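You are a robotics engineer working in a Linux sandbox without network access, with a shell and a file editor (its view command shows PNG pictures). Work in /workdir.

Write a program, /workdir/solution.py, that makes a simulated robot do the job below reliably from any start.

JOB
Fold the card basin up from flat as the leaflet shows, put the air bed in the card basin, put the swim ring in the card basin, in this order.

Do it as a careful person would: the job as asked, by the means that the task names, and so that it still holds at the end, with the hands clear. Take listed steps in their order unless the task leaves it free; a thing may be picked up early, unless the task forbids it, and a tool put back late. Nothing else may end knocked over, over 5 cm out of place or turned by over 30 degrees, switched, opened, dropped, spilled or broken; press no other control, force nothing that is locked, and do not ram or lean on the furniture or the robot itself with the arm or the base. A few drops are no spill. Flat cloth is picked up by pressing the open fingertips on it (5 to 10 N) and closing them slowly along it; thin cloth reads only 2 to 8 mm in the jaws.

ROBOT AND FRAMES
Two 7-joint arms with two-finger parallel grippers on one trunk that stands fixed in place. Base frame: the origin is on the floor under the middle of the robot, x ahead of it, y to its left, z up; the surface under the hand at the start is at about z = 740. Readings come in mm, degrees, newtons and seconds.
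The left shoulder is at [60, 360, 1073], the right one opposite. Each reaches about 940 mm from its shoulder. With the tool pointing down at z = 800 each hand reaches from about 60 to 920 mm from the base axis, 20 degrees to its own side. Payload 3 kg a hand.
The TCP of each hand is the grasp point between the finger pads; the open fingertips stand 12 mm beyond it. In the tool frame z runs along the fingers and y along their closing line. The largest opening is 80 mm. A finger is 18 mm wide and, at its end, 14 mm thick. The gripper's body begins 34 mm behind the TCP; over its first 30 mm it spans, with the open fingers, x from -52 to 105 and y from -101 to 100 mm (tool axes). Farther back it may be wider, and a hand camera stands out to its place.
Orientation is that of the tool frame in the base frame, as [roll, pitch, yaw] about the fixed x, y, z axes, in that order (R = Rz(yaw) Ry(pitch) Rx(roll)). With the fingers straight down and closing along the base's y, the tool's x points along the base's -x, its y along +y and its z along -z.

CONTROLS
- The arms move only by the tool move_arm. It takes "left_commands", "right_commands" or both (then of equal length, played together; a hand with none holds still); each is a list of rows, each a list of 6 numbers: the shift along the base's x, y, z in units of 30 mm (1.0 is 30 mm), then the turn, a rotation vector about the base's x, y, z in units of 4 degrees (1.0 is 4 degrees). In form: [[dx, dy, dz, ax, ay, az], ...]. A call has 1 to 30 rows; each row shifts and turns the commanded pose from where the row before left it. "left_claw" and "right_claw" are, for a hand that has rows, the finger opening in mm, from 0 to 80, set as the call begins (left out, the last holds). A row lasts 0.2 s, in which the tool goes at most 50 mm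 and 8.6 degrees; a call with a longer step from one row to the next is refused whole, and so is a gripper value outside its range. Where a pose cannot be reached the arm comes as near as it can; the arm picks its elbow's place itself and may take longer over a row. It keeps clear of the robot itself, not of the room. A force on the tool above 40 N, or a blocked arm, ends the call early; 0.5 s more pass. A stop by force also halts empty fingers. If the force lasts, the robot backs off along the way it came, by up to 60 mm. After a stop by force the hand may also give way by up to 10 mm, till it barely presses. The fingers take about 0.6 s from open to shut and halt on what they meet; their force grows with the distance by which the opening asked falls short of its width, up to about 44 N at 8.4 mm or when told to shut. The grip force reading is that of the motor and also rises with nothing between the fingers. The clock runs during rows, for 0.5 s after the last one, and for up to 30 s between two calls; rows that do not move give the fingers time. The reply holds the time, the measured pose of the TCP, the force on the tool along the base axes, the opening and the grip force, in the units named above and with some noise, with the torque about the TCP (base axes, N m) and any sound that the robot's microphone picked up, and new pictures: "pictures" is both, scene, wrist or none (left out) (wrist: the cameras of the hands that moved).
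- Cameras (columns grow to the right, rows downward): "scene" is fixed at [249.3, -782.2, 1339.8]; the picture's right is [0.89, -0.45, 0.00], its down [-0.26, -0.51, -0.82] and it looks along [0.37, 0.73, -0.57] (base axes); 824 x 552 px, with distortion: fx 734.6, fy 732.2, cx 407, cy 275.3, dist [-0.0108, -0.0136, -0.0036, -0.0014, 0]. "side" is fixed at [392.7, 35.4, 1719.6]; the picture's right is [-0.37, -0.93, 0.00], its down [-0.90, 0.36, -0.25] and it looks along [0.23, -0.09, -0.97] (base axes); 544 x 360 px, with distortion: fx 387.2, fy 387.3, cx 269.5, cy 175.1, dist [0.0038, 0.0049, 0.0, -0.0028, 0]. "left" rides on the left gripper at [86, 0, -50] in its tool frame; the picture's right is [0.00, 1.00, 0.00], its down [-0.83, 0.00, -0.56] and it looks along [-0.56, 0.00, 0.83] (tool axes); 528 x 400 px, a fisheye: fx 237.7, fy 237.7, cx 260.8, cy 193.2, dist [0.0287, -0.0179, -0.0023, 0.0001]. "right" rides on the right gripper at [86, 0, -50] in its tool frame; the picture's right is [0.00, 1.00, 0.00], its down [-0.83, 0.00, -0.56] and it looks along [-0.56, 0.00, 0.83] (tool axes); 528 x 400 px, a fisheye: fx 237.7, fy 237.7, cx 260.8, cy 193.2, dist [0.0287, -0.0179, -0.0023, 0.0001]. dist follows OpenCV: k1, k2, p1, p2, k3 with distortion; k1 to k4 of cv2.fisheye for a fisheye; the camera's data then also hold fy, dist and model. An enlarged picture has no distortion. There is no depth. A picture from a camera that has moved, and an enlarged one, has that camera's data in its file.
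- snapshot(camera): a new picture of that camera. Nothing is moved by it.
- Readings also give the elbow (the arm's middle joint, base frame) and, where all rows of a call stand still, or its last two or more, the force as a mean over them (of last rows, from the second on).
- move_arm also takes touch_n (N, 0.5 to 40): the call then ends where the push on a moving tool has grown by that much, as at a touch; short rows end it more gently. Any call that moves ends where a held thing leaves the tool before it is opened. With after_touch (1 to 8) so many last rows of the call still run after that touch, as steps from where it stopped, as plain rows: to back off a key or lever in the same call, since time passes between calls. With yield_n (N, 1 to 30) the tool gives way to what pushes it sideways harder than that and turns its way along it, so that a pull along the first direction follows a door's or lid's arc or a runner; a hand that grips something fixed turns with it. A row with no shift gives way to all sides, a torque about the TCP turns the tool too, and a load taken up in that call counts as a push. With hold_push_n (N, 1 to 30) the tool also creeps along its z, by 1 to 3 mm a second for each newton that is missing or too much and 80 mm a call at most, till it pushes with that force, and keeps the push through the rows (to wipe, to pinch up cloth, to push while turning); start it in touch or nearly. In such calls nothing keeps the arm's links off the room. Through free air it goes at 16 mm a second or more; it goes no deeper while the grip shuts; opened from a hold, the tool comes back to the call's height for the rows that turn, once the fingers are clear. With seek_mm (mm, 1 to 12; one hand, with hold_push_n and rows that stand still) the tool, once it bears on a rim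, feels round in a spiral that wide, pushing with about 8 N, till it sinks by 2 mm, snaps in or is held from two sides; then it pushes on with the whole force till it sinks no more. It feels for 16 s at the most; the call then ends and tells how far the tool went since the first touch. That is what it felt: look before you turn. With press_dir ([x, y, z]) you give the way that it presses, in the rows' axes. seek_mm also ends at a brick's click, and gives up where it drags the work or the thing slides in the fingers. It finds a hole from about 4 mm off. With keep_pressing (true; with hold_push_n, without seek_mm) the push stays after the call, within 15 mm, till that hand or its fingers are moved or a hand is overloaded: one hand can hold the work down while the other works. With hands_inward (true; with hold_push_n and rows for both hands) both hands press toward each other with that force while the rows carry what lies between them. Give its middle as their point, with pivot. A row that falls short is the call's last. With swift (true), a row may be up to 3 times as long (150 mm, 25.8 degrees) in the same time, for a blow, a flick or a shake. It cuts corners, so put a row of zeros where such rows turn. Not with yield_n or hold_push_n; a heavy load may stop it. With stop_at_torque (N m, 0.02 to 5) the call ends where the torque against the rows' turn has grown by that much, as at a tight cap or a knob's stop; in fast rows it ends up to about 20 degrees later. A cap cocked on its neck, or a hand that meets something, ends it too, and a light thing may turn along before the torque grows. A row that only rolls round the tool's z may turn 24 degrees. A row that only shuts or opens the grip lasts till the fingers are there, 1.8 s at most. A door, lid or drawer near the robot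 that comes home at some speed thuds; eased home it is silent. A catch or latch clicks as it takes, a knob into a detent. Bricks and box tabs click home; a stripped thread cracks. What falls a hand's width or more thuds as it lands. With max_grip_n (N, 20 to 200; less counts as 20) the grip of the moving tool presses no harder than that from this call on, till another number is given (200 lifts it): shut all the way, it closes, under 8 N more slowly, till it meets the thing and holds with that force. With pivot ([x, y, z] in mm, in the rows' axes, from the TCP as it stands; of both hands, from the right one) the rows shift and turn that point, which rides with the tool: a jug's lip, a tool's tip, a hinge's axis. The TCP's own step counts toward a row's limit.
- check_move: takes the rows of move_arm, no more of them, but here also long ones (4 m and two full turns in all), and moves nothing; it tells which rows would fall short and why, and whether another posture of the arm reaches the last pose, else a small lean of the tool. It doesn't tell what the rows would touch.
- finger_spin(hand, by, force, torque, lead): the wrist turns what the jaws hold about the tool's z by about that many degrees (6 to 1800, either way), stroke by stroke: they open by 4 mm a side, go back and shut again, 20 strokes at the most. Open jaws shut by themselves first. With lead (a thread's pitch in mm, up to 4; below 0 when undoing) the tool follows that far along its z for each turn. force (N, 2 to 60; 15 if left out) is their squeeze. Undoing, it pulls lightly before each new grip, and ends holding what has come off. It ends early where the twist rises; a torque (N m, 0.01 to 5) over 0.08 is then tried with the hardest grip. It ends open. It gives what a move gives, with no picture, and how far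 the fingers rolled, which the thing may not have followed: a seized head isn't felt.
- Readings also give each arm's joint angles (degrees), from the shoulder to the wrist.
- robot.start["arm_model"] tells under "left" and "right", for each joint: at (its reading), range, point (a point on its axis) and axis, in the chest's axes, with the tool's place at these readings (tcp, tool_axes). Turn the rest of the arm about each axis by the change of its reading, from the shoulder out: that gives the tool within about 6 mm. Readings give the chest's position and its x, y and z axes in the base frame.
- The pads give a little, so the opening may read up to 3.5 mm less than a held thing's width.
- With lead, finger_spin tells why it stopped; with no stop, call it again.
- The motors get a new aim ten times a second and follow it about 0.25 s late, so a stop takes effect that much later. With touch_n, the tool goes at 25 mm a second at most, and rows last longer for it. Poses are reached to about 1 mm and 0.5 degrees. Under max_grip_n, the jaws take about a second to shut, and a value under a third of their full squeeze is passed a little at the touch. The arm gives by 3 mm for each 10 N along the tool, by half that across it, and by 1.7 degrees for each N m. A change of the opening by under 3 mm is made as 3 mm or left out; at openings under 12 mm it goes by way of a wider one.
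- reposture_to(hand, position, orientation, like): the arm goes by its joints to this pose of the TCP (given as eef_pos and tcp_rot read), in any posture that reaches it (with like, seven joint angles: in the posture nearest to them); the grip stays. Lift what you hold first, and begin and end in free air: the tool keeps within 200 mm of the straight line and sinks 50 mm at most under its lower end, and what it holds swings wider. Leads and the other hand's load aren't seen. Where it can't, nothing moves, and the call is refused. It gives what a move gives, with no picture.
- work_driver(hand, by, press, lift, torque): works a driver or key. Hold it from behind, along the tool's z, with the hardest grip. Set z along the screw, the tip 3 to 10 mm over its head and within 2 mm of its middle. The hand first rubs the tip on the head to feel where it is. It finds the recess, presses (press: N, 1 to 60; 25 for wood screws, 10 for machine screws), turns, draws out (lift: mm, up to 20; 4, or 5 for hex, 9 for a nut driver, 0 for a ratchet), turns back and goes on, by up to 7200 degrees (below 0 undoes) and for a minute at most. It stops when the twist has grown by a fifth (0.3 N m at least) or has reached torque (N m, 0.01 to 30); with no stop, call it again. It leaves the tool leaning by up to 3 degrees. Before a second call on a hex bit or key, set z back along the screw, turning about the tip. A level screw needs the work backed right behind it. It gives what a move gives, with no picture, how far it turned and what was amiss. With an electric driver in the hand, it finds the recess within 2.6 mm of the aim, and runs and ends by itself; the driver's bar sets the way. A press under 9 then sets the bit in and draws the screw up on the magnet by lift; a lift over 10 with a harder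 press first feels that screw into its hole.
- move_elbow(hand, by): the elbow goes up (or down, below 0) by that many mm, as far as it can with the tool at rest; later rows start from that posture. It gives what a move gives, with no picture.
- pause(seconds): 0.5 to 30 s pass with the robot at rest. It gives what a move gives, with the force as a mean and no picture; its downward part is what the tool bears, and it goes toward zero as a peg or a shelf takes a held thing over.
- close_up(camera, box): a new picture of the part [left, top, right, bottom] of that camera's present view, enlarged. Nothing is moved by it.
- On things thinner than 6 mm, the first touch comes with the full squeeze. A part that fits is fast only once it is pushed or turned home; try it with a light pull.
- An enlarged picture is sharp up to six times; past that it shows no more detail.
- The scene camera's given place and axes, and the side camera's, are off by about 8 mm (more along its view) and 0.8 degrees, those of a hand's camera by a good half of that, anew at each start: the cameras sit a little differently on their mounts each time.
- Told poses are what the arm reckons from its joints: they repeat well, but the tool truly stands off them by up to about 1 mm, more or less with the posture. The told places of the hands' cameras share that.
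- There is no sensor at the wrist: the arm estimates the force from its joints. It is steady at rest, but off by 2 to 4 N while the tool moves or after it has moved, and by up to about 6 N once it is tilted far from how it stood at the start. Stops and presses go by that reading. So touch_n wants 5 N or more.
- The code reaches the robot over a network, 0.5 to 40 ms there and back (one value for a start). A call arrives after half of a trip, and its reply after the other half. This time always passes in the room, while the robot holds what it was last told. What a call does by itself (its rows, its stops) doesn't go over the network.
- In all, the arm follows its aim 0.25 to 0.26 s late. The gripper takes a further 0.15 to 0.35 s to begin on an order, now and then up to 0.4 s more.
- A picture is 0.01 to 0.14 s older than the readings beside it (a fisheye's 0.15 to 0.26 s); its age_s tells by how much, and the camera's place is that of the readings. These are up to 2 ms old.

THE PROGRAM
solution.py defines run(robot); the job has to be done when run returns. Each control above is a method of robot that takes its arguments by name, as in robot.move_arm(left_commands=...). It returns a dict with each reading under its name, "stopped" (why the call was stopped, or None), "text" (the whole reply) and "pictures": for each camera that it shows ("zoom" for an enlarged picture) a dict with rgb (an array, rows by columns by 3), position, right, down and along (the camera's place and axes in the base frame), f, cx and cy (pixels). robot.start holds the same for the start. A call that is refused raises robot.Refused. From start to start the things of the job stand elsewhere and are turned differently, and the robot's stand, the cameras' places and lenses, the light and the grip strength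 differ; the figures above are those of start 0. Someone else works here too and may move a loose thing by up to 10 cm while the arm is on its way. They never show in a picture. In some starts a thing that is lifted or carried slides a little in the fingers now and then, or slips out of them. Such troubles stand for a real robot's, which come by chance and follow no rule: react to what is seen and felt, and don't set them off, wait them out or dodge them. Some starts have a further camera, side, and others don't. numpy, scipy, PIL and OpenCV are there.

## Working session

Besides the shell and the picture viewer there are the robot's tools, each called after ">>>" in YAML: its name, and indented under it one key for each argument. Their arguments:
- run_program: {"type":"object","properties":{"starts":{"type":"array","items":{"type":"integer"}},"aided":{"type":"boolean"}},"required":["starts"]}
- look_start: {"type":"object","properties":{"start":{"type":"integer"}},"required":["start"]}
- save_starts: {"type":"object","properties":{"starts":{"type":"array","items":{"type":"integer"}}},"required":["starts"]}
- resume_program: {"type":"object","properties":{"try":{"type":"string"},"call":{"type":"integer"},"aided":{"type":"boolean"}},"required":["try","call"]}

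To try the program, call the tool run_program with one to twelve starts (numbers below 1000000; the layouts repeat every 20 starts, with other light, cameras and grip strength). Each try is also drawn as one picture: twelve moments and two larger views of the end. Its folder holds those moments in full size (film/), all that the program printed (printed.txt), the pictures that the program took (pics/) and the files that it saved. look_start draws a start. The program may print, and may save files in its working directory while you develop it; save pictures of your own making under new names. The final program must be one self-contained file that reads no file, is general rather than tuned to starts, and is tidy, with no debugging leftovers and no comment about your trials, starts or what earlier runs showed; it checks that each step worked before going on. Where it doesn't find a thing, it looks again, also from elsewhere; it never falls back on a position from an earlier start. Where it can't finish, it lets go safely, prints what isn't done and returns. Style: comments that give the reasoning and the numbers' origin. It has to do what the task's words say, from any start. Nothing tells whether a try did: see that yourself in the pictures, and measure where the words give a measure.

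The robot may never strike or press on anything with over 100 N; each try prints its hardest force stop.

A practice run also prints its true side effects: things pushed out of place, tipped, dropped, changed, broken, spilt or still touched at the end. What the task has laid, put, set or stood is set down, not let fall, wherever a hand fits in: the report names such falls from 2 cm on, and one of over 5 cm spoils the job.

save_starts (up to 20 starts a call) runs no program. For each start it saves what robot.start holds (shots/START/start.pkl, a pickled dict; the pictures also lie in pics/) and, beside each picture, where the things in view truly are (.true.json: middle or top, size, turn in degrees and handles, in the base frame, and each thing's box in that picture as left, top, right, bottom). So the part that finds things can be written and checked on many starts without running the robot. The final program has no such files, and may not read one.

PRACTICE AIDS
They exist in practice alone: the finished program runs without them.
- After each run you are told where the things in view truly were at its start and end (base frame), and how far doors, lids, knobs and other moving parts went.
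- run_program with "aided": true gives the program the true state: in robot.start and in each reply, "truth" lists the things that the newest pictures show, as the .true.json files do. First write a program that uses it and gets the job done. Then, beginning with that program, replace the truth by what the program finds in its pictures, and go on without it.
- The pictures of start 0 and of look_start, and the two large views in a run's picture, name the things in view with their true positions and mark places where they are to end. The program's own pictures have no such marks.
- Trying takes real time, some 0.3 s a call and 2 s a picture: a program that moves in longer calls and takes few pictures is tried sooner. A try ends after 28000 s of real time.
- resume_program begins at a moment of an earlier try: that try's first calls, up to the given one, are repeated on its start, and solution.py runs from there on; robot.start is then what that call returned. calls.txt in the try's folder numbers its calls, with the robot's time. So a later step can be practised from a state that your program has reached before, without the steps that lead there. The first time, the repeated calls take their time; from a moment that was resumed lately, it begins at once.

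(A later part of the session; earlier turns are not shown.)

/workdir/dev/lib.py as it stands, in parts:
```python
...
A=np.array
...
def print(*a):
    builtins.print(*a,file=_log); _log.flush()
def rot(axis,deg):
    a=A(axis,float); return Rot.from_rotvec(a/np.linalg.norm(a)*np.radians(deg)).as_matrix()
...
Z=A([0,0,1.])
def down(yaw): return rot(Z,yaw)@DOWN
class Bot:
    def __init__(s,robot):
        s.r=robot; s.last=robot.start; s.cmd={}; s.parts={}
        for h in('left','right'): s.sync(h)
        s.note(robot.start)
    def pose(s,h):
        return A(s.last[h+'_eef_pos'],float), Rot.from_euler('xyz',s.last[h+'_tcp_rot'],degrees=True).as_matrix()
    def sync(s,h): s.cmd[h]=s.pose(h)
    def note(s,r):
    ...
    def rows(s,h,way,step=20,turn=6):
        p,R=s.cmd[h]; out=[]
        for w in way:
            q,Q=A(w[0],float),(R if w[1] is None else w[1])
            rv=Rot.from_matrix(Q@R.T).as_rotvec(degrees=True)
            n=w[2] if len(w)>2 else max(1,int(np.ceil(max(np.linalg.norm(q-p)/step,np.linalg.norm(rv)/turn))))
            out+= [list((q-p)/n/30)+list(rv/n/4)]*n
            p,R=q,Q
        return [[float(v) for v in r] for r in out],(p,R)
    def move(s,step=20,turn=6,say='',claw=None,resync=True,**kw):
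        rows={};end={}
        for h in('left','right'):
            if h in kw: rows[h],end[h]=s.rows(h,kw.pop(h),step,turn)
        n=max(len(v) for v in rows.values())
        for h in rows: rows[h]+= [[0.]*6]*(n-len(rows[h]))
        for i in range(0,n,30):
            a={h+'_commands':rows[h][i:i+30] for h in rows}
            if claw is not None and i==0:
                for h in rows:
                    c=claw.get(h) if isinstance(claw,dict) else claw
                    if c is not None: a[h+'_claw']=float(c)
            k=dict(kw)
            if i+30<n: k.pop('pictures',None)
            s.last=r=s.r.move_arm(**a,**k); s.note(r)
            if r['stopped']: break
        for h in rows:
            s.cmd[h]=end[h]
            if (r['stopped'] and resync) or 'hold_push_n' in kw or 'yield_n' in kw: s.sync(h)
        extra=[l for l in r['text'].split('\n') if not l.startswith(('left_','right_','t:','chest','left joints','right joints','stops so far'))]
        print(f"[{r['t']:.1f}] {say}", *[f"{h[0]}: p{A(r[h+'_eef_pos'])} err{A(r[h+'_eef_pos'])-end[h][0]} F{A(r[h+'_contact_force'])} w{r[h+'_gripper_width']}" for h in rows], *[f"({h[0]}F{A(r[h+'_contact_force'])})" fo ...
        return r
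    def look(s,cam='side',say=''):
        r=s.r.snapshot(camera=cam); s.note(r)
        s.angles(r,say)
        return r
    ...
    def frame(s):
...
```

>>> run_program:
  starts: [2]
  aided: true

```text
start 2: the program ran to its end; ended at 21 s after 15 calls; force stops 0; side effects: none; picture: runs/014_start2/film.png
truly, at the start (base frame, mm): card basin middle [615.0, -84.0, 741.0], turned -155.0 degrees; air bed middle [629.0, -306.0, 749.0], turned -117.0 degrees; card basin top [616.0, -88.0, 742.0], turned -155.0 degrees; swim ring middle [654.0, 296.0, 749.0], turned -113.0 degrees; card basin right back ear middle [536.0, -220.0, 741.0], turned to 0.0 degrees (shut 90.0, open 0.0); card basin right inner wall middle [455.0, -158.0, 741.0], turned to 0.0 degrees (shut 90.0, open 0.0); card basin right wall top middle [478.0, -147.0, 741.0], turned to 0.0 degrees (shut 90.0, open 0.0); card basin right outer wall middle [501.0, -136.0, 741.0], turned to 0.0 degrees (shut 90.0, open 0.0); card basin right front ear middle [460.0, -56.0, 741.0], turned to 0.0 degrees (shut 90.0, open 0.0); card basin back wall middle [653.0, -168.0, 741.0], turned to -0.0 degrees (shut 90.0, open 0.0); card basin front wall middle [576.0, -1.0, 741.0], turned to 0.0 degrees (shut 90.0, open 0.0); card basin left front ear middle [693.0, 52.0, 741.0], turned to 0.0 degrees (shut 90.0, open 0.0); card basin left outer wall middle [728.0, -32.0, 741.0], turned to 0.0 degrees (shut 90.0, open 0.0)
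truly, at the end (base frame, mm): card basin middle [489.0, -63.0, 741.0], turned -91.0 degrees; air bed middle [629.0, -306.0, 749.0], turned -117.0 degrees; card basin top [493.0, -64.0, 742.0], turned -91.0 degrees; swim ring middle [654.0, 296.0, 749.0], turned -113.0 degrees; card basin left outer wall middle [491.0, 61.0, 741.0], turned to -0.0 degrees (shut 90.0, open 0.0); card basin right outer wall middle [488.0, -188.0, 741.0], turned to -0.0 degrees (shut 90.0, open 0.0); card basin left wall top middle [491.0, 87.0, 741.0], turned to 0.2 degrees (shut 90.0, open 0.0); card basin right wall top middle [488.0, -214.0, 741.0], turned to 0.2 degrees (shut 90.0, open 0.0); card basin left inner wall middle [491.0, 112.0, 741.0], turned to -0.0 degrees (shut 90.0, open 0.0); card basin right inner wall middle [488.0, -239.0, 741.0], turned to -0.0 degrees (shut 90.0, open 0.0); card basin left front ear middle [400.0, 66.0, 741.0], turned to 0.0 degrees (shut 90.0, open 0.0); card basin right front ear middle [398.0, -191.0, 741.0], turned to 0.0 degrees (shut 90.0, open 0.0); card basin right back ear middle [579.0, -193.0, 741.0], turned to 0.0 degrees (shut 90.0, open 0.0); card basin left back ear middle [581.0, 64.0, 741.0], turned to 0.0 degrees (shut 90.0, open 0.0); card basin front wall middle [397.0, -62.0, 741.0], turned to 0.0 degrees (shut 90.0, open 0.0); card basin back wall middle [582.0, -64.0, 741.0], turned to 0.0 degrees (shut 90.0, open 0.0)
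truly, parts that move: card basin right back ear turns from 90 (shut) to 0 (open) degrees: 0 at the start, 0 to 0 on the way, 0 at the end; card basin right inner wall turns from 90 (shut) to 0 (open) degrees: 0 at the start, 0 to 0 on the way, -0 at the end; card basin right wall top turns from 90 (shut) to 0 (open) degrees: 0 at the start, 0 to 0.2 on the way, 0.2 at the end; card basin right outer wall turns from 90 (shut) to 0 (open) degrees: 0 at the start, 0 to 0 on the way, -0 at the end; card basin right front ear turns from 90 (shut) to 0 (open) degrees: 0 at the start, 0 to 0 on the way, 0 at the end; card basin back wall turns from 90 (shut) to 0 (open) degrees: -0 at the start, -0 to -0 on the way, 0 at the end; card basin front wall turns from 90 (shut) to 0 (open) degrees: 0 at the start, 0 to 0 on the way, 0 at the end; card basin left front ear turns from 90 (shut) to 0 (open) degrees: 0 at the start, 0 to 0 on the way, 0 at the end
```

```bash
cd /workdir; ./pl 220
```

```text
      [615.0, -84.0, 741.0] yaw -155.0 tilt 0
[4.6] above l: p[723.9 -33.6 900.1] err[0.4 0.1 0.1] F[ 0.8 -0.7  1.1] w80.1 r: p[ 505.6 -135.6  899.8] err[-0.3 -0.6 -0.2] F[-0.6  1.2 -0.4] w80.1 
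[6.1] low l: p[723.4 -33.5 760.2] err[-0.1  0.2  0.2] F[ 1.2 -0.4  1.2] w80.1 r: p[ 505.7 -135.4  759.5] err[-0.2 -0.4 -0.5] F[-0.9 -0.4  1.2] w80.1 
[7.2] press l: p[724.3 -33.3 754.5] err[0.8 0.4 4.5] F[-1.4  0.6  7.7] w80.1 r: p[ 505.8 -135.4  753.8] err[-0.1 -0.4  3.8] F[-3.4 -3.4 11. ] w80.1 
      [615.0, -84.0, 741.0] yaw -155.0 tilt 0
[12.5] drag l: p[537.7  56.6 754.5] err[2.7 0.9 4.5] F[5.7 0.4 8.7] w79.5 r: p[ 535.8 -184.6  754. ] err[ 0.8 -0.3  4. ] F[-1.5 -1.1 11.6] w79.5 
     goal [535.  -64.3] [535.0, -64.0, 741.0] yaw -96.0 tilt 0
[13.4] up l: p[535.6  56.5 775.5] err[0.6 0.8 0.5] F[ 1.7 -1.4 -0.3] w80.1 r: p[ 534.6 -184.8  774.7] err[-0.4 -0.5 -0.3] F[0.1 0.8 1.4] w80.1 
      [535.0, -64.0, 741.0] yaw -96.0 tilt 0
[14.2] low l: p[547.7  55.8 760.2] err[0.5 0.1 0.2] F[ 1.6 -2.   1. ] w80.1 r: p[ 522.4 -183.5  759.6] err[ 0.2 -0.5 -0.4] F[0.2 0.  0.8] w80.1 
[15.3] touch l: p[548.2  56.4 754.5] err[1.  0.7 1.5] F[1.5 0.1 3.4] w80.1 r: p[ 521.8 -183.5  753.8] err[-0.4 -0.5  0.8] F[-0.2 -1.1  2.9] w80.1 
[16.8] push l: p[548.2  56.4 754.3] err[1.  0.7 1.3] F[-3.3  3.8 19. ] w80.1 r: p[ 521.8 -183.5  753.7] err[-0.4 -0.5  0.7] F[-4.6 -3.2 18.2] w80.1 
[19.7] drag l: p[488.7  56.6 754.1] err[3.7 0.3 1.1] F[ 4.3  2.9 20.7] w79.2 r: p[ 489.3 -184.   753.7] err[ 4.3 -0.3  0.7] F[ 4.8 -3.3 23.8] w79.5 
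     goal [485.  -63.7] [492.0, -64.0, 741.0] yaw -91.0 tilt 0
[21.2] up l: p[481.   55.8 840.5] err[-4.  -0.5 -9.5] F[ 1.5 -0.9  0.1] w80.1 r: p[ 480.8 -183.4  841.6] err[-4.2  0.3 -8.4] F[ 1.2 -0.4  1.6] w80.1 
```

```bash
cd /workdir; cat >> dev/lib.py <<'E'
X=A([1.,0,0]); Y=A([0,1.,0])
def drag(b,goal,V=120):
    def poses(c,yaw,z):
        Q=rot(Z,yaw)
        return dict(left=[(A([c[0],c[1],z])+Q@A([0,V,0]),down(yaw-90))],right=[(A([c[0],c[1],z])+Q@A([0,-V,0]),down(yaw+90))])
    first=True
    for k in range(3):
        P,Q,yaw=b.frame(); c=P(0,0,0)[:2]
        if np.linalg.norm(c-goal)<3 and abs(yaw)<1.5: break
        if first: b.move(**poses(c,yaw,900),claw=80,step=30,turn=8,say='above'); first=False
        b.move(**{h:[v[0],(v[0][0]-10*Z,v[0][1],3)] for h,v in poses(c,yaw,760).items()},step=30,say='press')
        n=int(max(4,np.linalg.norm(goal-c)/8,abs(yaw)/3))
        way={h:[poses(c+(goal-c)*t,yaw*(1-t),750)[h][0]+(1,) for t in np.linspace(0,1,n+1)[1:]] for h in('left','right')}
        b.move(**way,say='drag')
        b.move(**poses(goal,0,775),say='up')
        b.look('side')
E
cat > solution.py <<'E'
import sys; sys.path.insert(0,'/workdir/dev')
from lib import *
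def run(robot):
    b=Bot(robot); b.look('side')
    drag(b,A([275+20+68.5,42]))
    P,Q,yaw=b.frame()
    lam=35
    RW=Q@rot(Y,-lam)@down(180); RH=down(yaw-180)
    def work(th,r=37):
        t=np.radians(th); corner=P(-68.5-r*np.cos(t)-np.sin(t),0,1+r*np.sin(t)-np.cos(t))
        return corner-9*RW[:,0]-12*RW[:,2]
    b.move(left=[(P(0,150,120),down(yaw-90)),(P(40,150,120),down(yaw-135)),(P(55,0,120),RH)],right=[(P(0,-180,150),down(yaw+90)),(P(-100,-250,150),down(yaw+135)),(P(-130,-250,150),RW)],step=30,turn=8,say='turn')
    b.move(left=[(P(55,0,20),RH),(P(55,0,14.5-8),RH,4)],say='hold')
    s=work(-22)-8*Q[:,0]
    b.move(right=[(s+80*Z,RW),(s,RW),(work(-22),RW,3)],left=[(b.cmd['left'][0],None)],say='under',pictures='scene')
    b.look('side')
    last=-22
    for th in (30,60,90,120,135,150):
        b.move(right=[(work(t),RW,1) for t in np.arange(last+6,th+1,6)],left=[(b.cmd['left'][0],None)],say=f'th {th}')
        last=th
        b.look('side')
        if b.last['stopped']: break
    b.move(right=[(work(t),RW,1) for t in np.arange(last-6,40,-6)],left=[(b.cmd['left'][0],None)],say=f'back')
    b.look('side')
    b.move(right=[(b.cmd['right'][0]+100*Z-30*X,None)],left=[(b.cmd['left'][0]+100*Z,None)],say='up')
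    b.look('side')
E
```

```text
(no output)
```

>>> run_program:
  starts: [11]
  aided: true

```text
start 11: the program ran to its end; ended at 40 s after 34 calls; force stops 1, the hardest at 40 N; side effects: none; picture: runs/015_start11/film.png
truly, at the start (base frame, mm): card basin middle [484.0, 42.0, 741.0], turned -94.0 degrees; air bed middle [462.0, -224.0, 749.0], turned -39.0 degrees; card basin top [488.0, 42.0, 742.0], turned -94.0 degrees; swim ring middle [461.0, 389.0, 749.0], turned -113.0 degrees; card basin right back ear middle [566.0, -92.0, 741.0], turned to 0.0 degrees (shut 90.0, open 0.0); card basin leaflet middle [730.0, 42.0, 873.0], turned -107.0 degrees; card basin right inner wall middle [473.0, -133.0, 741.0], turned to 0.0 degrees (shut 90.0, open 0.0); card basin right wall top middle [474.0, -108.0, 741.0], turned to 0.0 degrees (shut 90.0, open 0.0); card basin right outer wall middle [476.0, -82.0, 741.0], turned to 0.0 degrees (shut 90.0, open 0.0); card basin left inner wall middle [496.0, 218.0, 741.0], turned to 0.0 degrees (shut 90.0, open 0.0); card basin left wall top middle [494.0, 192.0, 741.0], turned to 0.0 degrees (shut 90.0, open 0.0); card basin back wall middle [576.0, 36.0, 741.0], turned to -0.0 degrees (shut 90.0, open 0.0); card basin left outer wall middle [493.0, 167.0, 741.0], turned to 0.0 degrees (shut 90.0, open 0.0); card basin left back ear middle [583.0, 165.0, 741.0], turned to 0.0 degrees (shut 90.0, open 0.0); card basin left front ear middle [403.0, 177.0, 741.0], turned to 0.0 degrees (shut 90.0, open 0.0); card basin right front ear middle [385.0, -80.0, 741.0], turned to 0.0 degrees (shut 90.0, open 0.0)
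truly, at the end (base frame, mm): card basin middle [365.0, 43.0, 741.0], turned -90.0 degrees; air bed middle [462.0, -224.0, 749.0], turned -39.0 degrees; card basin top [369.0, 43.0, 742.0], turned -90.0 degrees; swim ring middle [461.0, 389.0, 749.0], turned -113.0 degrees; card basin left outer wall middle [366.0, 167.0, 741.0], turned to 0.0 degrees (shut 90.0, open 0.0); card basin left wall top middle [366.0, 193.0, 741.0], turned to -0.0 degrees (shut 90.0, open 0.0); card basin left back ear middle [456.0, 171.0, 741.0], turned to 0.0 degrees (shut 90.0, open 0.0); card basin left inner wall middle [366.0, 218.0, 741.0], turned to 0.0 degrees (shut 90.0, open 0.0); card basin left front ear middle [275.0, 172.0, 741.0], turned to 0.0 degrees (shut 90.0, open 0.0); card basin back wall middle [458.0, 42.0, 741.0], turned to -0.0 degrees (shut 90.0, open 0.0); card basin front wall middle [273.0, 43.0, 741.0], turned to 0.0 degrees (shut 90.0, open 0.0); card basin right front ear middle [275.0, -86.0, 741.0], turned to 0.0 degrees (shut 90.0, open 0.0); card basin right outer wall middle [365.0, -82.0, 741.0], turned to -0.0 degrees (shut 90.0, open 0.0); card basin right wall top middle [365.0, -108.0, 741.0], turned to 0.2 degrees (shut 90.0, open 0.0); card basin right inner wall middle [365.0, -133.0, 741.0], turned to -0.0 degrees (shut 90.0, open 0.0); card basin right back ear middle [456.0, -86.0, 741.0], turned to 0.0 degrees (shut 90.0, open 0.0)
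truly, parts that move: card basin right back ear turns from 90 (shut) to 0 (open) degrees: 0 at the start, 0 to 0 on the way, 0 at the end; card basin right inner wall turns from 90 (shut) to 0 (open) degrees: 0 at the start, 0 to 0 on the way, -0 at the end; card basin right wall top turns from 90 (shut) to 0 (open) degrees: 0 at the start, 0 to 0.2 on the way, 0.2 at the end; card basin right outer wall turns from 90 (shut) to 0 (open) degrees: 0 at the start, 0 to 0 on the way, -0 at the end; card basin left inner wall turns from 90 (shut) to 0 (open) degrees: 0 at the start, 0 to 0 on the way, 0 at the end; card basin left wall top turns from 90 (shut) to 0 (open) degrees: 0 at the start, 0 to 0.1 on the way, -0 at the end; card basin back wall turns from 90 (shut) to 0 (open) degrees: -0 at the start, -0 to -0 on the way, -0 at the end; card basin left outer wall turns from 90 (shut) to 0 (open) degrees: 0 at the start, 0 to 0 on the way, 0 at the end
```

```bash
cd /workdir; ./pl 260
```

```text
      [484.0, 42.0, 741.0] yaw -94.0 tilt 0
[3.0] above l: p[492.  162.2 900.5] err[-0.4  0.1  0.5] F[-0.1  0.1  0.2] w80.1 r: p[475.5 -77.1 900.1] err[-0.8  0.3  0.1] F[-1.4 -1.   0.3] w80.1 
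[5.2] press l: p[492.8 162.7 754.2] err[0.4 0.6 4.2] F[-2.1  3.1  9.8] w79.9 r: p[476.3 -77.4 754.3] err[ 0.  -0.   4.3] F[-2.5 -2.6 11. ] w79.9 
[8.7] drag l: p[365.5 162.3 754.4] err[2.  0.3 4.4] F[ 4.6  0.7 10.4] w79.4 r: p[365.4 -76.9 754.5] err[1.9 1.1 4.5] F[ 5.5 -1.9  9.2] w79.6 
[9.6] up l: p[363.4 162.4 774.8] err[-0.1  0.4 -0.2] F[-0.8  0.3 -1.2] w80.1 r: p[363.6 -77.6 775.4] err[0.1 0.4 0.4] F[ 1.5  0.3 -0.8] w80.1 
      [376.0, 43.0, 741.0] yaw -91.0 tilt 0
[11.0] press l: p[378.6 163.2 754.2] err[0.4 0.2 4.2] F[-0.3  1.  10. ] w79.9 r: p[374.1 -76.8 754.1] err[0.3 0.2 4.1] F[-0.4 -5.5 11.1] w80.1 
[12.4] drag l: p[365.4 162.6 754.3] err[1.9 0.6 4.3] F[ 2.5  1.4 10.3] w79.6 r: p[365.5 -77.3 754.1] err[2.  0.7 4.1] F[4.  0.9 9.4] w79.6 
[13.3] up l: p[362.9 162.9 775.1] err[-0.6  0.9  0.1] F[ 0.  -1.5 -1. ] w80.1 r: p[363.5 -78.5 774.9] err[ 0.  -0.5 -0.1] F[ 1.2  0.  -0.9] w80.1 
      [366.0, 43.0, 741.0] yaw -90.0 tilt 0
[14.7] press l: p[366.4 164.  754.2] err[-0.2  1.   4.2] F[-1.1  3.4 12. ] w79.6 r: p[365.9 -76.6 754.1] err[-0.1  0.4  4.1] F[-2.9 -2.5 11.9] w79.6 
[16.1] drag l: p[365.8 163.9 754.2] err[2.3 1.9 4.2] F[ 3.9  6.1 11.5] w79.6 r: p[365.6 -76.9 754.1] err[2.1 1.1 4.1] F[ 1.7 -2.2 11.2] w79.6 
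[17.1] up l: p[363.2 163.4 775.9] err[-0.3  1.4  0.9] F[-0.4 -0.1 -0.9] w80.1 r: p[363.4 -78.3 775.3] err[-0.1 -0.3  0.3] F[-0.4 -0.2  0.9] w80.1 
      [365.0, 42.0, 741.0] yaw -90.0 tilt 0
[20.6] turn l: p[407.5 167.5 860.3] err[-12.5 125.5   0.3] F[ 0.  -0.6 -0.2] w80.1 r: p[ 269.7 -205.1  890.1] err[34.7  2.9  0.1] F[ 0.1  0.4 -0.5] w80.1 right hand out of reach, approached as far as the arm can: row 11 (row 11: joint 4 at its end (1 is at the
[22.7] hold l: p[407.5 167.4 754.4] err[-12.5 125.4   7.9] F[-0.2 -0.5  0.4] w79.9 (rF[-1.1  0.3 -0.3]) stopped in row 9 (left hand): the force on the tool passed its limit at 40 N (the readings are from after the stop); the commanded pose is now the measured 
[24.9] under l: p[407.5 167.6 754.5] err[0.  0.2 0.1] F[-0.1 -0.5 -0.1] w80.1 r: p[272.4 -67.  846.5] err[  24.1 -109.   115.6] F[-0.6 -1.6 -0.8] w80.1 right hand out of reach, approached as far as the arm can: row 8 (row 8: the arm would meet the robot's body
      [365.0, 42.0, 741.0] yaw -90.0 tilt 0
[27.1] th 30 l: p[407.4 167.5 754.5] err[-0.1  0.1  0.1] F[-0.3 -0.5  0. ] w80.1 r: p[272.3 -67.3 876.4] err[  23.7 -109.3  115.4] F[-1.   0.3 -1. ] w80.1 
      [365.0, 42.0, 741.0] yaw -90.0 tilt 0
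[28.6] th 60 l: p[407.5 167.5 754.4] err[0.  0.1 0. ] F[-0.4 -0.5  0.2] w80.1 r: p[286.  -67.2 892.8] err[  23.1 -109.2  115.6] F[-0.8  0.8  0.4] w80.1 
      [365.0, 42.0, 741.0] yaw -90.0 tilt 0
[30.2] th 90 l: p[407.5 167.5 754.5] err[0.  0.1 0.1] F[-0.4 -0.2 -0.1] w80.1 r: p[304.9 -67.6 898.2] err[  23.7 -109.6  115.5] F[-0.5 -0.5  0.3] w80.1 
      [365.0, 42.0, 741.0] yaw -90.0 tilt 0
[31.8] th 120 l: p[407.4 167.5 754.5] err[-0.1  0.1  0.1] F[-0.6 -0.2  0.1] w80.1 r: p[323.9 -67.7 893.8] err[  24.  -109.7  115.6] F[-0.3 -0.7 -0.2] w80.1 
      [365.0, 43.0, 741.0] yaw -90.0 tilt 0
[32.8] th 135 l: p[407.4 167.5 754.5] err[-0.1  0.1  0.1] F[-0.5 -0.1  0. ] w80.1 r: p[330.6 -67.8 889.6] err[  24.3 -109.8  115.8] F[-1.3 -0.7 -0.8] w80.1 
      [365.0, 43.0, 741.0] yaw -90.0 tilt 0
[33.8] th 150 l: p[407.5 167.5 754.4] err[0.  0.1 0. ] F[-0.5 -0.3  0.2] w80.1 r: p[337.  -67.5 882.3] err[  24.3 -109.5  115.6] F[-0.9 -0.8  1. ] w80.1 
      [365.0, 43.0, 741.0] yaw -90.0 tilt 0
[38.0] back l: p[407.5 167.5 754.5] err[0.  0.1 0.1] F[ 0.3 -0.8  0.6] w80.1 r: p[277.4 -67.7 885.4] err[  23.3 -109.7  115.7] F[ 1.   0.3 -0.6] w80.1 
      [365.0, 43.0, 741.0] yaw -90.0 tilt 0
[39.7] up l: p[407.2 168.2 854.7] err[-0.3  0.8  0.3] F[-0.1 -0.1  0. ] w80.1 r: p[247.8 -67.1 985.4] err[  23.7 -109.1  115.7] F[-0.1 -0.2 -0.9] w80.1 
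      [365.0, 43.0, 741.0] yaw -90.0 tilt 0
```

```bash
cd /workdir; python3 -c "
import pickle
d=pickle.load(open('shots/11/start.pkl','rb'))
m=d['arm_model']
for k,v in m['right'].items():
    if k=='joints':
        for j in v: print(j)
    else: print(k,v)
print(m.keys())
"; grep -n "out of reach" runs/015_start11/log.txt | cut -c150-520
```

```text
at [15.79, 10.76, 4.88, 110.06, -1.06, 59.2, 21.14]
range [[-164.0, 164.0], [-99.0, 99.0], [-164.0, 164.0], [6.0, 174.0], [-164.0, 164.0], [-33.0, 179.0], [-209.0, 119.0]]
point [[60.0, -360.0, 0.0], [60.0, -360.0, 0.0], [116.8, -343.9, 310.4], [192.6, -315.2, 295.1], [540.2, -182.5, 169.4], [540.2, -182.5, 169.4], [622.3, -150.8, 62.4]]
axis [[0.0, 0.0, 1.0], [-0.2721, 0.9623, 0.0], [0.1797, 0.0508, 0.9824], [-0.3515, 0.9361, 0.0159], [0.8014, 0.3096, -0.5118], [-0.3604, 0.9328, -0.0001], [0.0002, 0.0, -1.0]]
slides [False, False, False, False, False, False, False]
tcp [622.4, -150.8, -37.6]
tool_axes [[-1.0, 0.0002, -0.0002], [0.0002, 1.0, 0.0], [0.0002, 0.0, -1.0]]
dict_keys(['left', 'right'])
] w80.1 right hand out of reach, approached as far as the arm can: row 11 (row 11: joint 4 at its end (1 is at the shoulder); short by 5.0 mm and 2.0 degrees)
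w80.1 right hand out of reach, approached as far as the arm can: row 8 (row 8: the arm would meet the robot's body; short by 6.0 mm and 0.0 degrees)
```

```bash
cd /workdir; ls runs/015_start11/pics runs/015_start11/film | tr '\n' ' '; python3 -c "
import cv2,glob,numpy as np
f=sorted(glob.glob('runs/015_start11/pics/*side.png'))[4]; g=sorted(glob.glob('runs/015_start11/pics/*scene.png'))[-1]
a=cv2.imread(f); b=cv2.imread(g); a=cv2.resize(a,(int(a.shape[1]*b.shape[0]/a.shape[0]),b.shape[0]))
cv2.imwrite('tmp/v.png',cv2.resize(np.hstack([a,b]),None,fx=.75,fy=.75))"
```

```text
runs/015_start11/film: 00_0s.png 01_5s.png 02_5s.png 03_11s.png 04_16s.png 05_23s.png 06_23s.png 07_25s.png 08_30s.png 09_38s.png 10_38s.png 11_40s.png  runs/015_start11/pics: 000_left.json 000_left.png 000_right.json 000_right.png 000_scene.json 000_scene.png 000_side.json 000_side.png 001_side.json 001_side.png 007_side.json 007_side.png 012_side.json 012_side.png 017_side.json 017_side.png 021_scene.json 021_scene.png 022_side.json 022_side.png 024_side.json 024_side.png 026_side.json 026_side.png 029_side.json 029_side.png 031_side.json 031_side.png 033_side.json 033_side.png 035_side.json 035_side.png 038_side.json 038_side.png 040_side.json 040_side.png 
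```

View /workdir/tmp/v.png

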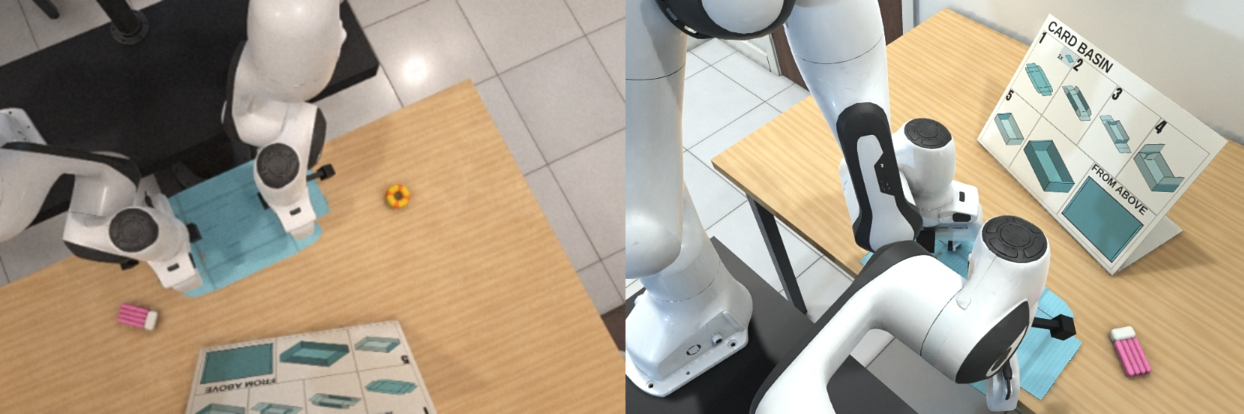

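```bash
cd /workdir; cat > solution.py <<'E'
import sys,re; sys.path.insert(0,'/workdir/dev')
from lib import *
def first_short(r):
    m=re.search(r'row (\d+)',r['text']); t=r['text'].replace('\n',' ')
    return (int(m.group(1)) if m else None), t
def run(robot):
    b=Bot(robot)
    b.move(left=[(A([500,380,1050.]),down(-90))],right=[(A([480,-100,950.]),down(90))],claw=80,step=30,turn=8)
    b.move(right=[(A([480,-50,900.]),down(179))],step=30,turn=8)
    f=True
    for y in (-60,0,60):
      for lean in (20,28,35,45):
        R=rot(Y,-lean)@down(180)
        xs=list(range(420,200,-10))
        way=[(A([450,y,900.]),R,2)]+[(A([x,y,727.])-9*R[:,0]-12*R[:,2],R,1) for x in xs]
        rows,_=b.rows('right',way)
        n,t=first_short(robot.check_move(right_commands=rows))
        if f: print(t); f=False
        print(y,lean,'first short x',xs[n-3] if n and n>=3 else n,t[t.find('row'):][:110])
    # holder in line
    b.move(right=[(A([330,0,800.]),rot(Y,-35)@down(180))],step=30,turn=8)
    for hy,hl in ((-180,0),(-180,10),(0,0),(0,20)):
        RH=rot(Y,hl)@down(hy)
        b.move(right=[(A([330,0,800.]),None)],step=30)
        b.move(left=[(A([560,250,900.]),down(-90)),(A([560,0,850.]),RH),(A([540,0,790.]),RH)],step=30,turn=8,say='holder')
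        for lean in (35,20):
            R=rot(Y,-lean)@down(180)
            xs=list(range(340,540,10))
            rows,_=b.rows('right',[(A([x,0,810.]),R,1) for x in xs])
            n,t=first_short(robot.check_move(right_commands=rows))
            print(hy,hl,lean,'first short gap',540-xs[n-1] if n else n,t[t.find('row'):][:110])
        b.move(left=[(A([560,0,850.]),RH),(A([560,250,900.]),down(-90))],step=30,turn=8)
E
```

```text
(no output)
```

>>> run_program:
  starts: [12]

```text
start 12: the program ran to its end; ended at 42 s after 35 calls; force stops 0; side effects: none; picture: runs/016_start12/film.png
truly, at the start (base frame, mm): card basin middle [646.0, -175.0, 741.0], turned -115.0 degrees; air bed middle [682.0, -455.0, 749.0], turned -157.0 degrees; card basin top [650.0, -177.0, 742.0], turned -115.0 degrees; swim ring middle [676.0, 191.0, 749.0], turned -54.0 degrees; card basin right inner wall middle [572.0, -335.0, 741.0], turned to 0.0 degrees (shut 90.0, open 0.0); card basin right wall top middle [583.0, -312.0, 741.0], turned to 0.0 degrees (shut 90.0, open 0.0); card basin right outer wall middle [594.0, -288.0, 741.0], turned to 0.0 degrees (shut 90.0, open 0.0); card basin right back ear middle [674.0, -330.0, 741.0], turned to 0.0 degrees (shut 90.0, open 0.0); card basin right front ear middle [510.0, -254.0, 741.0], turned to 0.0 degrees (shut 90.0, open 0.0); card basin back wall middle [730.0, -214.0, 741.0], turned to -0.0 degrees (shut 90.0, open 0.0); card basin left front ear middle [617.0, -20.0, 741.0], turned to 0.0 degrees (shut 90.0, open 0.0); card basin front wall middle [562.0, -137.0, 741.0], turned to 0.0 degrees (shut 90.0, open 0.0); card basin left inner wall middle [719.0, -15.0, 741.0], turned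 to 0.0 degrees (shut 90.0, open 0.0); card basin left wall top middle [709.0, -39.0, 741.0], turned to 0.0 degrees (shut 90.0, open 0.0); card basin left outer wall middle [698.0, -62.0, 741.0], turned to 0.0 degrees (shut 90.0, open 0.0); tower staircase middle [775.0, -650.0, 775.0], turned -90.0 degrees
truly, at the end (base frame, mm): card basin middle [646.0, -175.0, 741.0], turned -115.0 degrees; air bed middle [682.0, -455.0, 749.0], turned -157.0 degrees; card basin top [650.0, -177.0, 742.0], turned -115.0 degrees; swim ring middle [676.0, 191.0, 749.0], turned -54.0 degrees; card basin front wall middle [562.0, -137.0, 741.0], turned to 0.0 degrees (shut 90.0, open 0.0); card basin left front ear middle [617.0, -20.0, 741.0], turned to 0.0 degrees (shut 90.0, open 0.0); card basin right front ear middle [510.0, -254.0, 741.0], turned to 0.0 degrees (shut 90.0, open 0.0); card basin left inner wall middle [719.0, -15.0, 741.0], turned to 0.0 degrees (shut 90.0, open 0.0); card basin left wall top middle [709.0, -39.0, 741.0], turned to 0.0 degrees (shut 90.0, open 0.0); card basin left outer wall middle [698.0, -62.0, 741.0], turned to 0.0 degrees (shut 90.0, open 0.0); card basin right outer wall middle [594.0, -288.0, 741.0], turned to 0.0 degrees (shut 90.0, open 0.0); card basin right wall top middle [583.0, -312.0, 741.0], turned to 0.0 degrees (shut 90.0, open 0.0); card basin right inner wall middle [572.0, -335.0, 741.0], turned to 0.0 degrees (shut 90.0, open 0.0); card basin left back ear middle [782.0, -96.0, 741.0], turned to 0.0 degrees (shut 90.0, open 0.0)
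truly, parts that move: card basin right inner wall turns from 90 (shut) to 0 (open) degrees: 0 at the start, 0 to 0 on the way, 0 at the end; card basin right wall top turns from 90 (shut) to 0 (open) degrees: 0 at the start, 0 to 0 on the way, 0 at the end; card basin right outer wall turns from 90 (shut) to 0 (open) degrees: 0 at the start, 0 to 0 on the way, 0 at the end; card basin right back ear turns from 90 (shut) to 0 (open) degrees: 0 at the start, 0 to 0 on the way, 0 at the end; card basin right front ear turns from 90 (shut) to 0 (open) degrees: 0 at the start, 0 to 0 on the way, 0 at the end; card basin back wall turns from 90 (shut) to 0 (open) degrees: -0 at the start, -0 to -0 on the way, -0 at the end; card basin left front ear turns from 90 (shut) to 0 (open) degrees: 0 at the start, 0 to 0 on the way, 0 at the end; card basin front wall turns from 90 (shut) to 0 (open) degrees: 0 at the start, 0 to 0 on the way, 0 at the end
```

```bash
cd /workdir; ./pl 330 | grep -v '^\[.*w80.1 $'
```

```text
[3.3]  l: p[ 500.3  380.5 1050.2] err[0.3 0.5 0.2] F[-0.6  0.2 -1.2] w80.0 r: p[ 479.9 -100.4  950.9] err[-0.1 -0.4  0.9] F[ 0.3 -1.4 -1.2] w80.0 
[6.2]  r: p[479.9 -50.  899.7] err[-0.1  0.  -0.3] F[ 0.4  0.4 -0.4] w80.0 (lF[-0.3 -0.4 -0.8]) 
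every row is in reach
-60 20 first short x None row is in reach
-60 28 first short x None row is in reach
-60 35 first short x 240 row 21, 22, 23, 24 (row 21: the arm would meet the robot's body; short by 9.0 mm and 0.0 degrees; no clear pos
-60 45 first short x 260 row 19, 20, 21, 22, 23, 24 (row 19: the arm would meet the robot's body; short by 5.0 mm and 0.0 degrees; no c
0 20 first short x None row is in reach
0 28 first short x None row is in reach
0 35 first short x 240 row 21, 22, 23, 24 (row 21: the arm would meet the robot's body; short by 9.0 mm and 0.0 degrees; no clear pos
0 45 first short x 260 row 19, 20, 21, 22, 23, 24 (row 19: the arm would meet the robot's body; short by 5.0 mm and 0.0 degrees; no c
60 20 first short x None row is in reach
60 28 first short x None row is in reach
60 35 first short x 240 row 21, 22, 23, 24 (row 21: the arm would meet the robot's body; short by 9.0 mm and 0.0 degrees; no clear pos
60 45 first short x 260 row 19, 20, 21, 22, 23, 24 (row 19: the arm would meet the robot's body; short by 5.0 mm and 0.0 degrees; no c
[8.3]  r: p[329.9   0.1 800.7] err[-0.1  0.1  0.7] F[-0.2 -2.3 -0.2] w80.0 (lF[-0.1 -1.3 -0.6]) 
[9.1]  r: p[330.2  -0.1 800.7] err[ 0.2 -0.1  0.7] F[-0.3 -2.  -0.9] w80.0 (lF[-0.3 -1.3 -0.3]) 
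[14.0] holder l: p[540.7   0.6 790.3] err[0.7 0.6 0.3] F[-0.7  1.  -0.4] w80.0 (rF[-0.4 -1.2 -0.4]) 
-180 0 35 first short gap 110 row 10, 11, 12, 13, 14, 15, 16, 17, 18, 19, 20 (row 10: the arm would meet the other arm; short by 10.0 mm and
-180 0 20 first short gap 160 row 5, 6, 7, 8, 9, 10, 11, 12, 13, 14, 15, 16, 17, 18, 19, 20 (row 5: the arm would meet the other arm; short 
[17.7]  l: p[559.6 249.9 900.8] err[-0.4 -0.1  0.8] F[-0.4 -1.3 -1.2] w80.0 (rF[-1.  -1.2 -0.7]) 
[18.4]  r: p[330.1  -0.  800.7] err[ 0.1 -0.   0.7] F[-1.  -1.3 -0.8] w80.0 (lF[-0.5 -1.4 -1.3]) 
[22.1] holder l: p[540.1  -0.  790.2] err[ 0.1 -0.   0.2] F[-0.3 -1.8 -0.1] w80.0 (rF[-0.6 -1.6 -1. ]) 
-180 10 35 first short gap 60 row 15, 16, 17, 18, 19, 20 (row 15: the arm would meet the other arm; short by 9.0 mm and 0.0 degrees; no clea
-180 10 20 first short gap 110 row 10, 11, 12, 13, 14, 15, 16, 17, 18, 19, 20 (row 10: the arm would meet the other arm; short by 10.0 mm and
[25.7]  l: p[560.4 250.5 900.3] err[0.4 0.5 0.3] F[-0.4 -1.7 -1.1] w80.0 (rF[-0.2 -1.5 -0.4]) 
[26.4]  r: p[330.1  -0.  800.7] err[ 0.1 -0.   0.7] F[-0.2 -1.4 -0.5] w80.0 (lF[-0.6 -1.6 -1. ]) 
[30.1] holder l: p[540.4   0.4 789.9] err[ 0.4  0.4 -0.1] F[ 0.9 -2.1  0.1] w80.0 (rF[-1.2 -1.6 -0.5]) 
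0 0 35 first short gap 110 row 10, 13, 14, 15, 16, 17, 18, 19, 20 (row 10: the arm would meet the other arm; short by 9.0 mm and 0.0 degr
0 0 20 first short gap 140 row 7, 8, 9, 10, 11, 12, 13, 14, 15, 16, 17, 18, 19, 20 (row 7: the arm would meet the other arm; short by 10.
[33.7]  l: p[560.3 249.9 900.3] err[ 0.3 -0.1  0.3] F[-1.2 -2.3 -0.2] w80.0 (rF[-1.5 -1.8 -0.8]) 
[34.4]  r: p[330.1   0.1 800.7] err[0.1 0.1 0.7] F[-1.4 -1.2 -0.6] w80.0 (lF[ 0.1 -2.2 -0.3]) 
[38.1] holder l: p[539.7   0.  789.5] err[-0.3  0.  -0.5] F[-0.6 -0.7 -0.9] w80.0 (rF[-1.2 -0.9 -0.3]) 
0 20 35 first short gap 20 row 19 (row 19: the arm would meet the other arm; short by 10.0 mm and 0.0 degrees; another posture of the arm
0 20 20 first short gap 50 row 16, 17, 18, 19, 20 (row 16: the arm would meet the other arm; short by 10.0 mm and 0.0 degrees; no clear p
[41.7]  l: p[560.6 250.4 900.4] err[0.6 0.4 0.4] F[ 0.5 -1.6 -0.2] w80.0 (rF[-1.3 -1.4 -0.5]) 
```

```bash
cd /workdir; python3 - <<'E'
s=open('dev/lib.py').read()
s=s.replace('''            rv=Rot.from_matrix(Q@R.T).as_rotvec(degrees=True)
            n=w[2] if len(w)>2 else max(1,int(np.ceil(max(np.linalg.norm(q-p)/step,np.linalg.norm(rv)/turn))))
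            out+= [list((q-p)/n/30)+list(rv/n/4)]*n
''','''            (t0,y0),(t1,y1)=split(h,R),split(h,Q)
            n=w[2] if len(w)>2 else max(1,int(np.ceil(max(np.linalg.norm(q-p)/step,np.hypot(np.linalg.norm(t1-t0),y1-y0)/turn))))
            for k in range(1,n+1):
                S=Rot.from_rotvec(t0+(t1-t0)*k/n,degrees=True).as_matrix()@down(y0+(y1-y0)*k/n)
                out.append(list((q-p)/n/30)+list(Rot.from_matrix(S@R.T).as_rotvec(degrees=True)/4)); R=S
''')
s=s.replace('class Bot:','''def split(h,R):
    ax=np.cross(-Z,R[:,2]); n=np.linalg.norm(ax)
    t=ax/n*np.degrees(np.arctan2(n,-R[2,2])) if n>1e-9 else np.zeros(3)
    x=Rot.from_rotvec(-t,degrees=True).apply(-R[:,0]); mid=50 if h=='right' else -50
    return t,(np.degrees(np.arctan2(x[1],x[0]))-mid+180)%360-180+mid
class Bot:''')
s=s.replace("if r['stopped']: break","if r['stopped'] or 'out of reach' in r['text']: break")
s=s.replace("if (r['stopped'] and resync)","if ((r['stopped'] or 'out of reach' in r['text']) and resync)")
s=s.replace("        return r\n    def look","        if 'out of reach' in r['text']: raise RuntimeError('reach')\n        return r\n    def look")
s=s.replace("<3 and abs(yaw)<1.5","<4 and abs(yaw)<1.5")
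open('dev/lib.py','w').write(s)
E
cat > solution.py <<'E'
import sys; sys.path.insert(0,'/workdir/dev')
from lib import *
def run(robot):
    b=Bot(robot); b.look('side')
    drag(b,A([275+20+68.5,42]))
    P,Q,yaw=b.frame()
    RH=down(yaw-180)
    def work(th,r=37):
        lam=np.interp(th,[0,70],[33,48]); RW=Q@rot(Y,-lam)@down(180)
        t=np.radians(th); s=1+18*max(0,-np.sin(np.radians(th+lam)))
        corner=P(-68.5-r*np.cos(t)-s*np.sin(t),0,1+r*np.sin(t)-s*np.cos(t))
        return corner-9*RW[:,0]-12*RW[:,2],RW
    b.move(left=[(P(0,120,120),None),(P(120,200,120),RH)],right=[(P(0,-120,120),None),(P(50,-100,150),down(yaw+180))],step=30,turn=8,say='turn')
    s,RW=work(-22); s=s-10*Q[:,0]
    b.move(right=[(s+90*Z,RW)],step=30,turn=8,say='lean')
    b.move(left=[(P(50,0,120),RH),(P(50,0,20),RH),(P(50,0,14.5-8),RH,6)],say='hold')
    hold=dict(left=[(b.cmd['left'][0],None)])
    b.move(right=[(s,RW),work(-22)+(3,)],**hold,say='under',pictures='scene')
    b.look('side')
    last=-22
    for th in (26,56,86,116,134,152):
        b.move(right=[work(t)+(1,) for t in np.arange(last+6,th+1,6)],**hold,say=f'th {th}')
        last=th; stopped=b.last['stopped']
        b.look('side')
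        if stopped: break
    b.look('scene')
    b.move(right=[work(t)+(1,) for t in np.arange(last-6,50,-6)],**hold,say=f'back')
    b.look('side')
    b.move(right=[(b.cmd['right'][0]+100*Z-30*X,None)],left=[(b.cmd['left'][0]+100*Z,None)],say='up')
    b.look('side')
E
```

```text
(no output)
```

>>> run_program:
  starts: [11]
  aided: true

```text
start 11: the program ran to its end; ended at 42 s after 32 calls; force stops 0; side effects: none; picture: runs/017_start11/film.png
truly, at the start (base frame, mm): card basin middle [484.0, 42.0, 741.0], turned -94.0 degrees; air bed middle [462.0, -224.0, 749.0], turned -39.0 degrees; card basin top [488.0, 42.0, 742.0], turned -94.0 degrees; swim ring middle [461.0, 389.0, 749.0], turned -113.0 degrees; card basin right back ear middle [566.0, -92.0, 741.0], turned to 0.0 degrees (shut 90.0, open 0.0); card basin leaflet middle [730.0, 42.0, 873.0], turned -107.0 degrees; card basin right inner wall middle [473.0, -133.0, 741.0], turned to 0.0 degrees (shut 90.0, open 0.0); card basin right wall top middle [474.0, -108.0, 741.0], turned to 0.0 degrees (shut 90.0, open 0.0); card basin right outer wall middle [476.0, -82.0, 741.0], turned to 0.0 degrees (shut 90.0, open 0.0); card basin left inner wall middle [496.0, 218.0, 741.0], turned to 0.0 degrees (shut 90.0, open 0.0); card basin left wall top middle [494.0, 192.0, 741.0], turned to 0.0 degrees (shut 90.0, open 0.0); card basin back wall middle [576.0, 36.0, 741.0], turned to -0.0 degrees (shut 90.0, open 0.0); card basin left outer wall middle [493.0, 167.0, 741.0], turned to 0.0 degrees (shut 90.0, open 0.0); card basin left back ear middle [583.0, 165.0, 741.0], turned to 0.0 degrees (shut 90.0, open 0.0); card basin left front ear middle [403.0,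 177.0, 741.0], turned to 0.0 degrees (shut 90.0, open 0.0); card basin right front ear middle [385.0, -80.0, 741.0], turned to 0.0 degrees (shut 90.0, open 0.0)
truly, at the end (base frame, mm): card basin middle [367.0, 41.0, 742.0], turned -90.0 degrees; air bed middle [462.0, -224.0, 749.0], turned -39.0 degrees; card basin top [371.0, 41.0, 743.0], turned -90.0 degrees; swim ring middle [461.0, 389.0, 749.0], turned -113.0 degrees; card basin back wall middle [459.0, 41.0, 741.0], turned to 1.4 degrees (shut 90.0, open 0.0); card basin front wall middle [275.0, 42.0, 740.0], turned to -10.1 degrees (shut 90.0, open 0.0); card basin left outer wall middle [367.0, 166.0, 743.0], turned to 0.1 degrees (shut 90.0, open 0.0); card basin left back ear middle [458.0, 169.0, 741.0], turned to 0.0 degrees (shut 90.0, open 0.0); card basin right outer wall middle [366.0, -83.0, 743.0], turned to 0.2 degrees (shut 90.0, open 0.0); card basin right back ear middle [456.0, -88.0, 741.0], turned to 0.4 degrees (shut 90.0, open 0.0); card basin left wall top middle [368.0, 192.0, 743.0], turned to 0.1 degrees (shut 90.0, open 0.0); card basin left front ear middle [277.0, 171.0, 741.0], turned to 1.3 degrees (shut 90.0, open 0.0); card basin right wall top middle [365.0, -109.0, 743.0], turned to 0.1 degrees (shut 90.0, open 0.0); card basin right front ear middle [275.0, -87.0, 741.0], turned to 0.0 degrees (shut 90.0, open 0.0); card basin left inner wall middle [368.0, 217.0, 743.0], turned to -0.0 degrees (shut 90.0, open 0.0); card basin right inner wall middle [365.0, -134.0, 743.0], turned to -0.0 degrees (shut 90.0, open 0.0)
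truly, parts that move: card basin right back ear turns from 90 (shut) to 0 (open) degrees: 0 at the start, 0 to 0.4 on the way, 0.4 at the end; card basin right inner wall turns from 90 (shut) to 0 (open) degrees: 0 at the start, 0 to 0 on the way, -0 at the end; card basin right wall top turns from 90 (shut) to 0 (open) degrees: 0 at the start, 0 to 0.1 on the way, 0.1 at the end; card basin right outer wall turns from 90 (shut) to 0 (open) degrees: 0 at the start, 0 to 0.2 on the way, 0.2 at the end; card basin left inner wall turns from 90 (shut) to 0 (open) degrees: 0 at the start, 0 to 0 on the way, -0 at the end; card basin left wall top turns from 90 (shut) to 0 (open) degrees: 0 at the start, 0 to 0.1 on the way, 0.1 at the end; card basin back wall turns from 90 (shut) to 0 (open) degrees: -0 at the start, -0 to 4.3 on the way, 1.4 at the end; card basin left outer wall turns from 90 (shut) to 0 (open) degrees: 0 at the start, 0 to 0.1 on the way, 0.1 at the end
```

```bash
cd /workdir; ./pl 260 | tail -n +9
```

```text
[13.3] up l: p[363.1 163.  774.9] err[-0.4  1.  -0.1] F[ 1.  -1.8 -0.8] w80.1 r: p[363.5 -78.3 775. ] err[ 0.  -0.3  0. ] F[ 1.   0.3 -1.1] w80.1 
      [367.0, 42.0, 741.0] yaw -91.0 tilt 0
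[16.9] turn l: p[489.6 241.  860.5] err[-0.1  0.7  0.5] F[ 0.  -0.4 -0.1] w80.1 r: p[415.8 -58.3 890.3] err[0.2 0.4 0.3] F[-1.4 -0.2  0.5] w80.1 
[19.1] lean r: p[241.3  44.  821.5] err[0.8 0.3 0.1] F[-1.8  0.8 -1.5] w80.1 (lF[-0.6 -0.5 -0.6]) 
[25.2] hold l: p[417.4  41.4 754.2] err[0.4 0.1 7.7] F[-4.5  4.9 20.4] w80.1 (rF[-0.9  0.8 -1.1]) 
[27.3] under l: p[415.7  41.9 755.9] err[-1.3  0.6  9.4] F[-7.1  8.7 24.4] w79.6 r: p[243.8  44.1 734.1] err[-6.7  0.5  2.7] F[-14.6  -5.1  11.7] w79.6 
      [365.0, 42.0, 746.0] yaw -90.0 tilt 4 bw=4 fw=-36 lfe=2
[29.5] th 26 l: p[417.7  40.7 754.4] err[ 0.7 -0.6  7.9] F[-2.3  2.7 19.2] w79.6 r: p[249.8  44.  760.6] err[-0.5  0.4  0.5] F[-0.9  0.2 -0.8] w80.1 
      [367.0, 42.0, 742.0] yaw -90.0 tilt 1 bw=1 fw=-4 lfe=1
[31.1] th 56 l: p[417.8  40.6 754.4] err[ 0.8 -0.7  7.9] F[-2.1  2.7 19.8] w79.6 r: p[261.8  44.2 773.9] err[-0.3  0.8  0.7] F[-1.1  0.7 -0.8] w80.1 
      [367.0, 41.0, 742.0] yaw -90.0 tilt 1 bw=1 fw=-4 lfe=1
[32.7] th 86 l: p[417.9  40.5 754.4] err[ 0.9 -0.8  7.9] F[-2.   2.9 19.6] w79.6 r: p[279.6  43.9 779.2] err[-0.4  0.7  0. ] F[-1.7  0.4 -1.7] w80.1 
      [367.0, 41.0, 742.0] yaw -90.0 tilt 1 bw=1 fw=-4 lfe=1
[34.2] th 116 l: p[417.9  40.5 754.4] err[ 0.9 -0.8  7.9] F[-2.1  2.5 20.2] w79.6 r: p[298.5  43.4 776.6] err[-0.4  0.5  0.6] F[-1.6  1.1  0.2] w80.1 
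      [367.0, 41.0, 742.0] yaw -90.0 tilt 1 bw=1 fw=-4 lfe=1
[35.4] th 134 l: p[417.9  40.4 754.4] err[ 0.9 -0.9  7.9] F[-1.7  2.3 19.3] w79.6 r: p[307.5  43.8 770.6] err[-0.6  1.   0.5] F[-1.5  0.4  0. ] w80.1 
      [367.0, 41.0, 742.0] yaw -90.0 tilt 0 bw=1 fw=-4 lfe=1
[36.6] th 152 l: p[418.   40.4 754.4] err[ 1.  -0.9  7.9] F[-1.5  2.1 19. ] w79.6 r: p[311.9  43.7 766.1] err[-1.   1.   0.1] F[-0.1  1.2 -1.5] w80.1 
      [367.0, 41.0, 742.0] yaw -90.0 tilt 0 bw=1 fw=-4 lfe=1
      [367.0, 41.0, 742.0] yaw -90.0 tilt 0 bw=1 fw=-4 lfe=1
[40.5] back l: p[418.   40.3 754.4] err[ 1.  -1.   7.9] F[-1.5  2.1 19.5] w79.6 r: p[262.1  44.3 773.7] err[-0.   0.9  0.5] F[-0.4  0.8 -0.1] w80.1 
      [367.0, 41.0, 742.0] yaw -90.0 tilt 0 bw=1 fw=-4 lfe=1
[42.2] up l: p[416.7  42.3 847. ] err[-0.3  1.   0.5] F[ 0.8  0.6 -1.3] w80.1 r: p[231.9  43.1 873. ] err[-0.2 -0.3 -0.2] F[ 0.2  1.5 -1.8] w80.1 
      [367.0, 41.0, 742.0] yaw -90.0 tilt 1 bw=1 fw=-10 lfe=1
```

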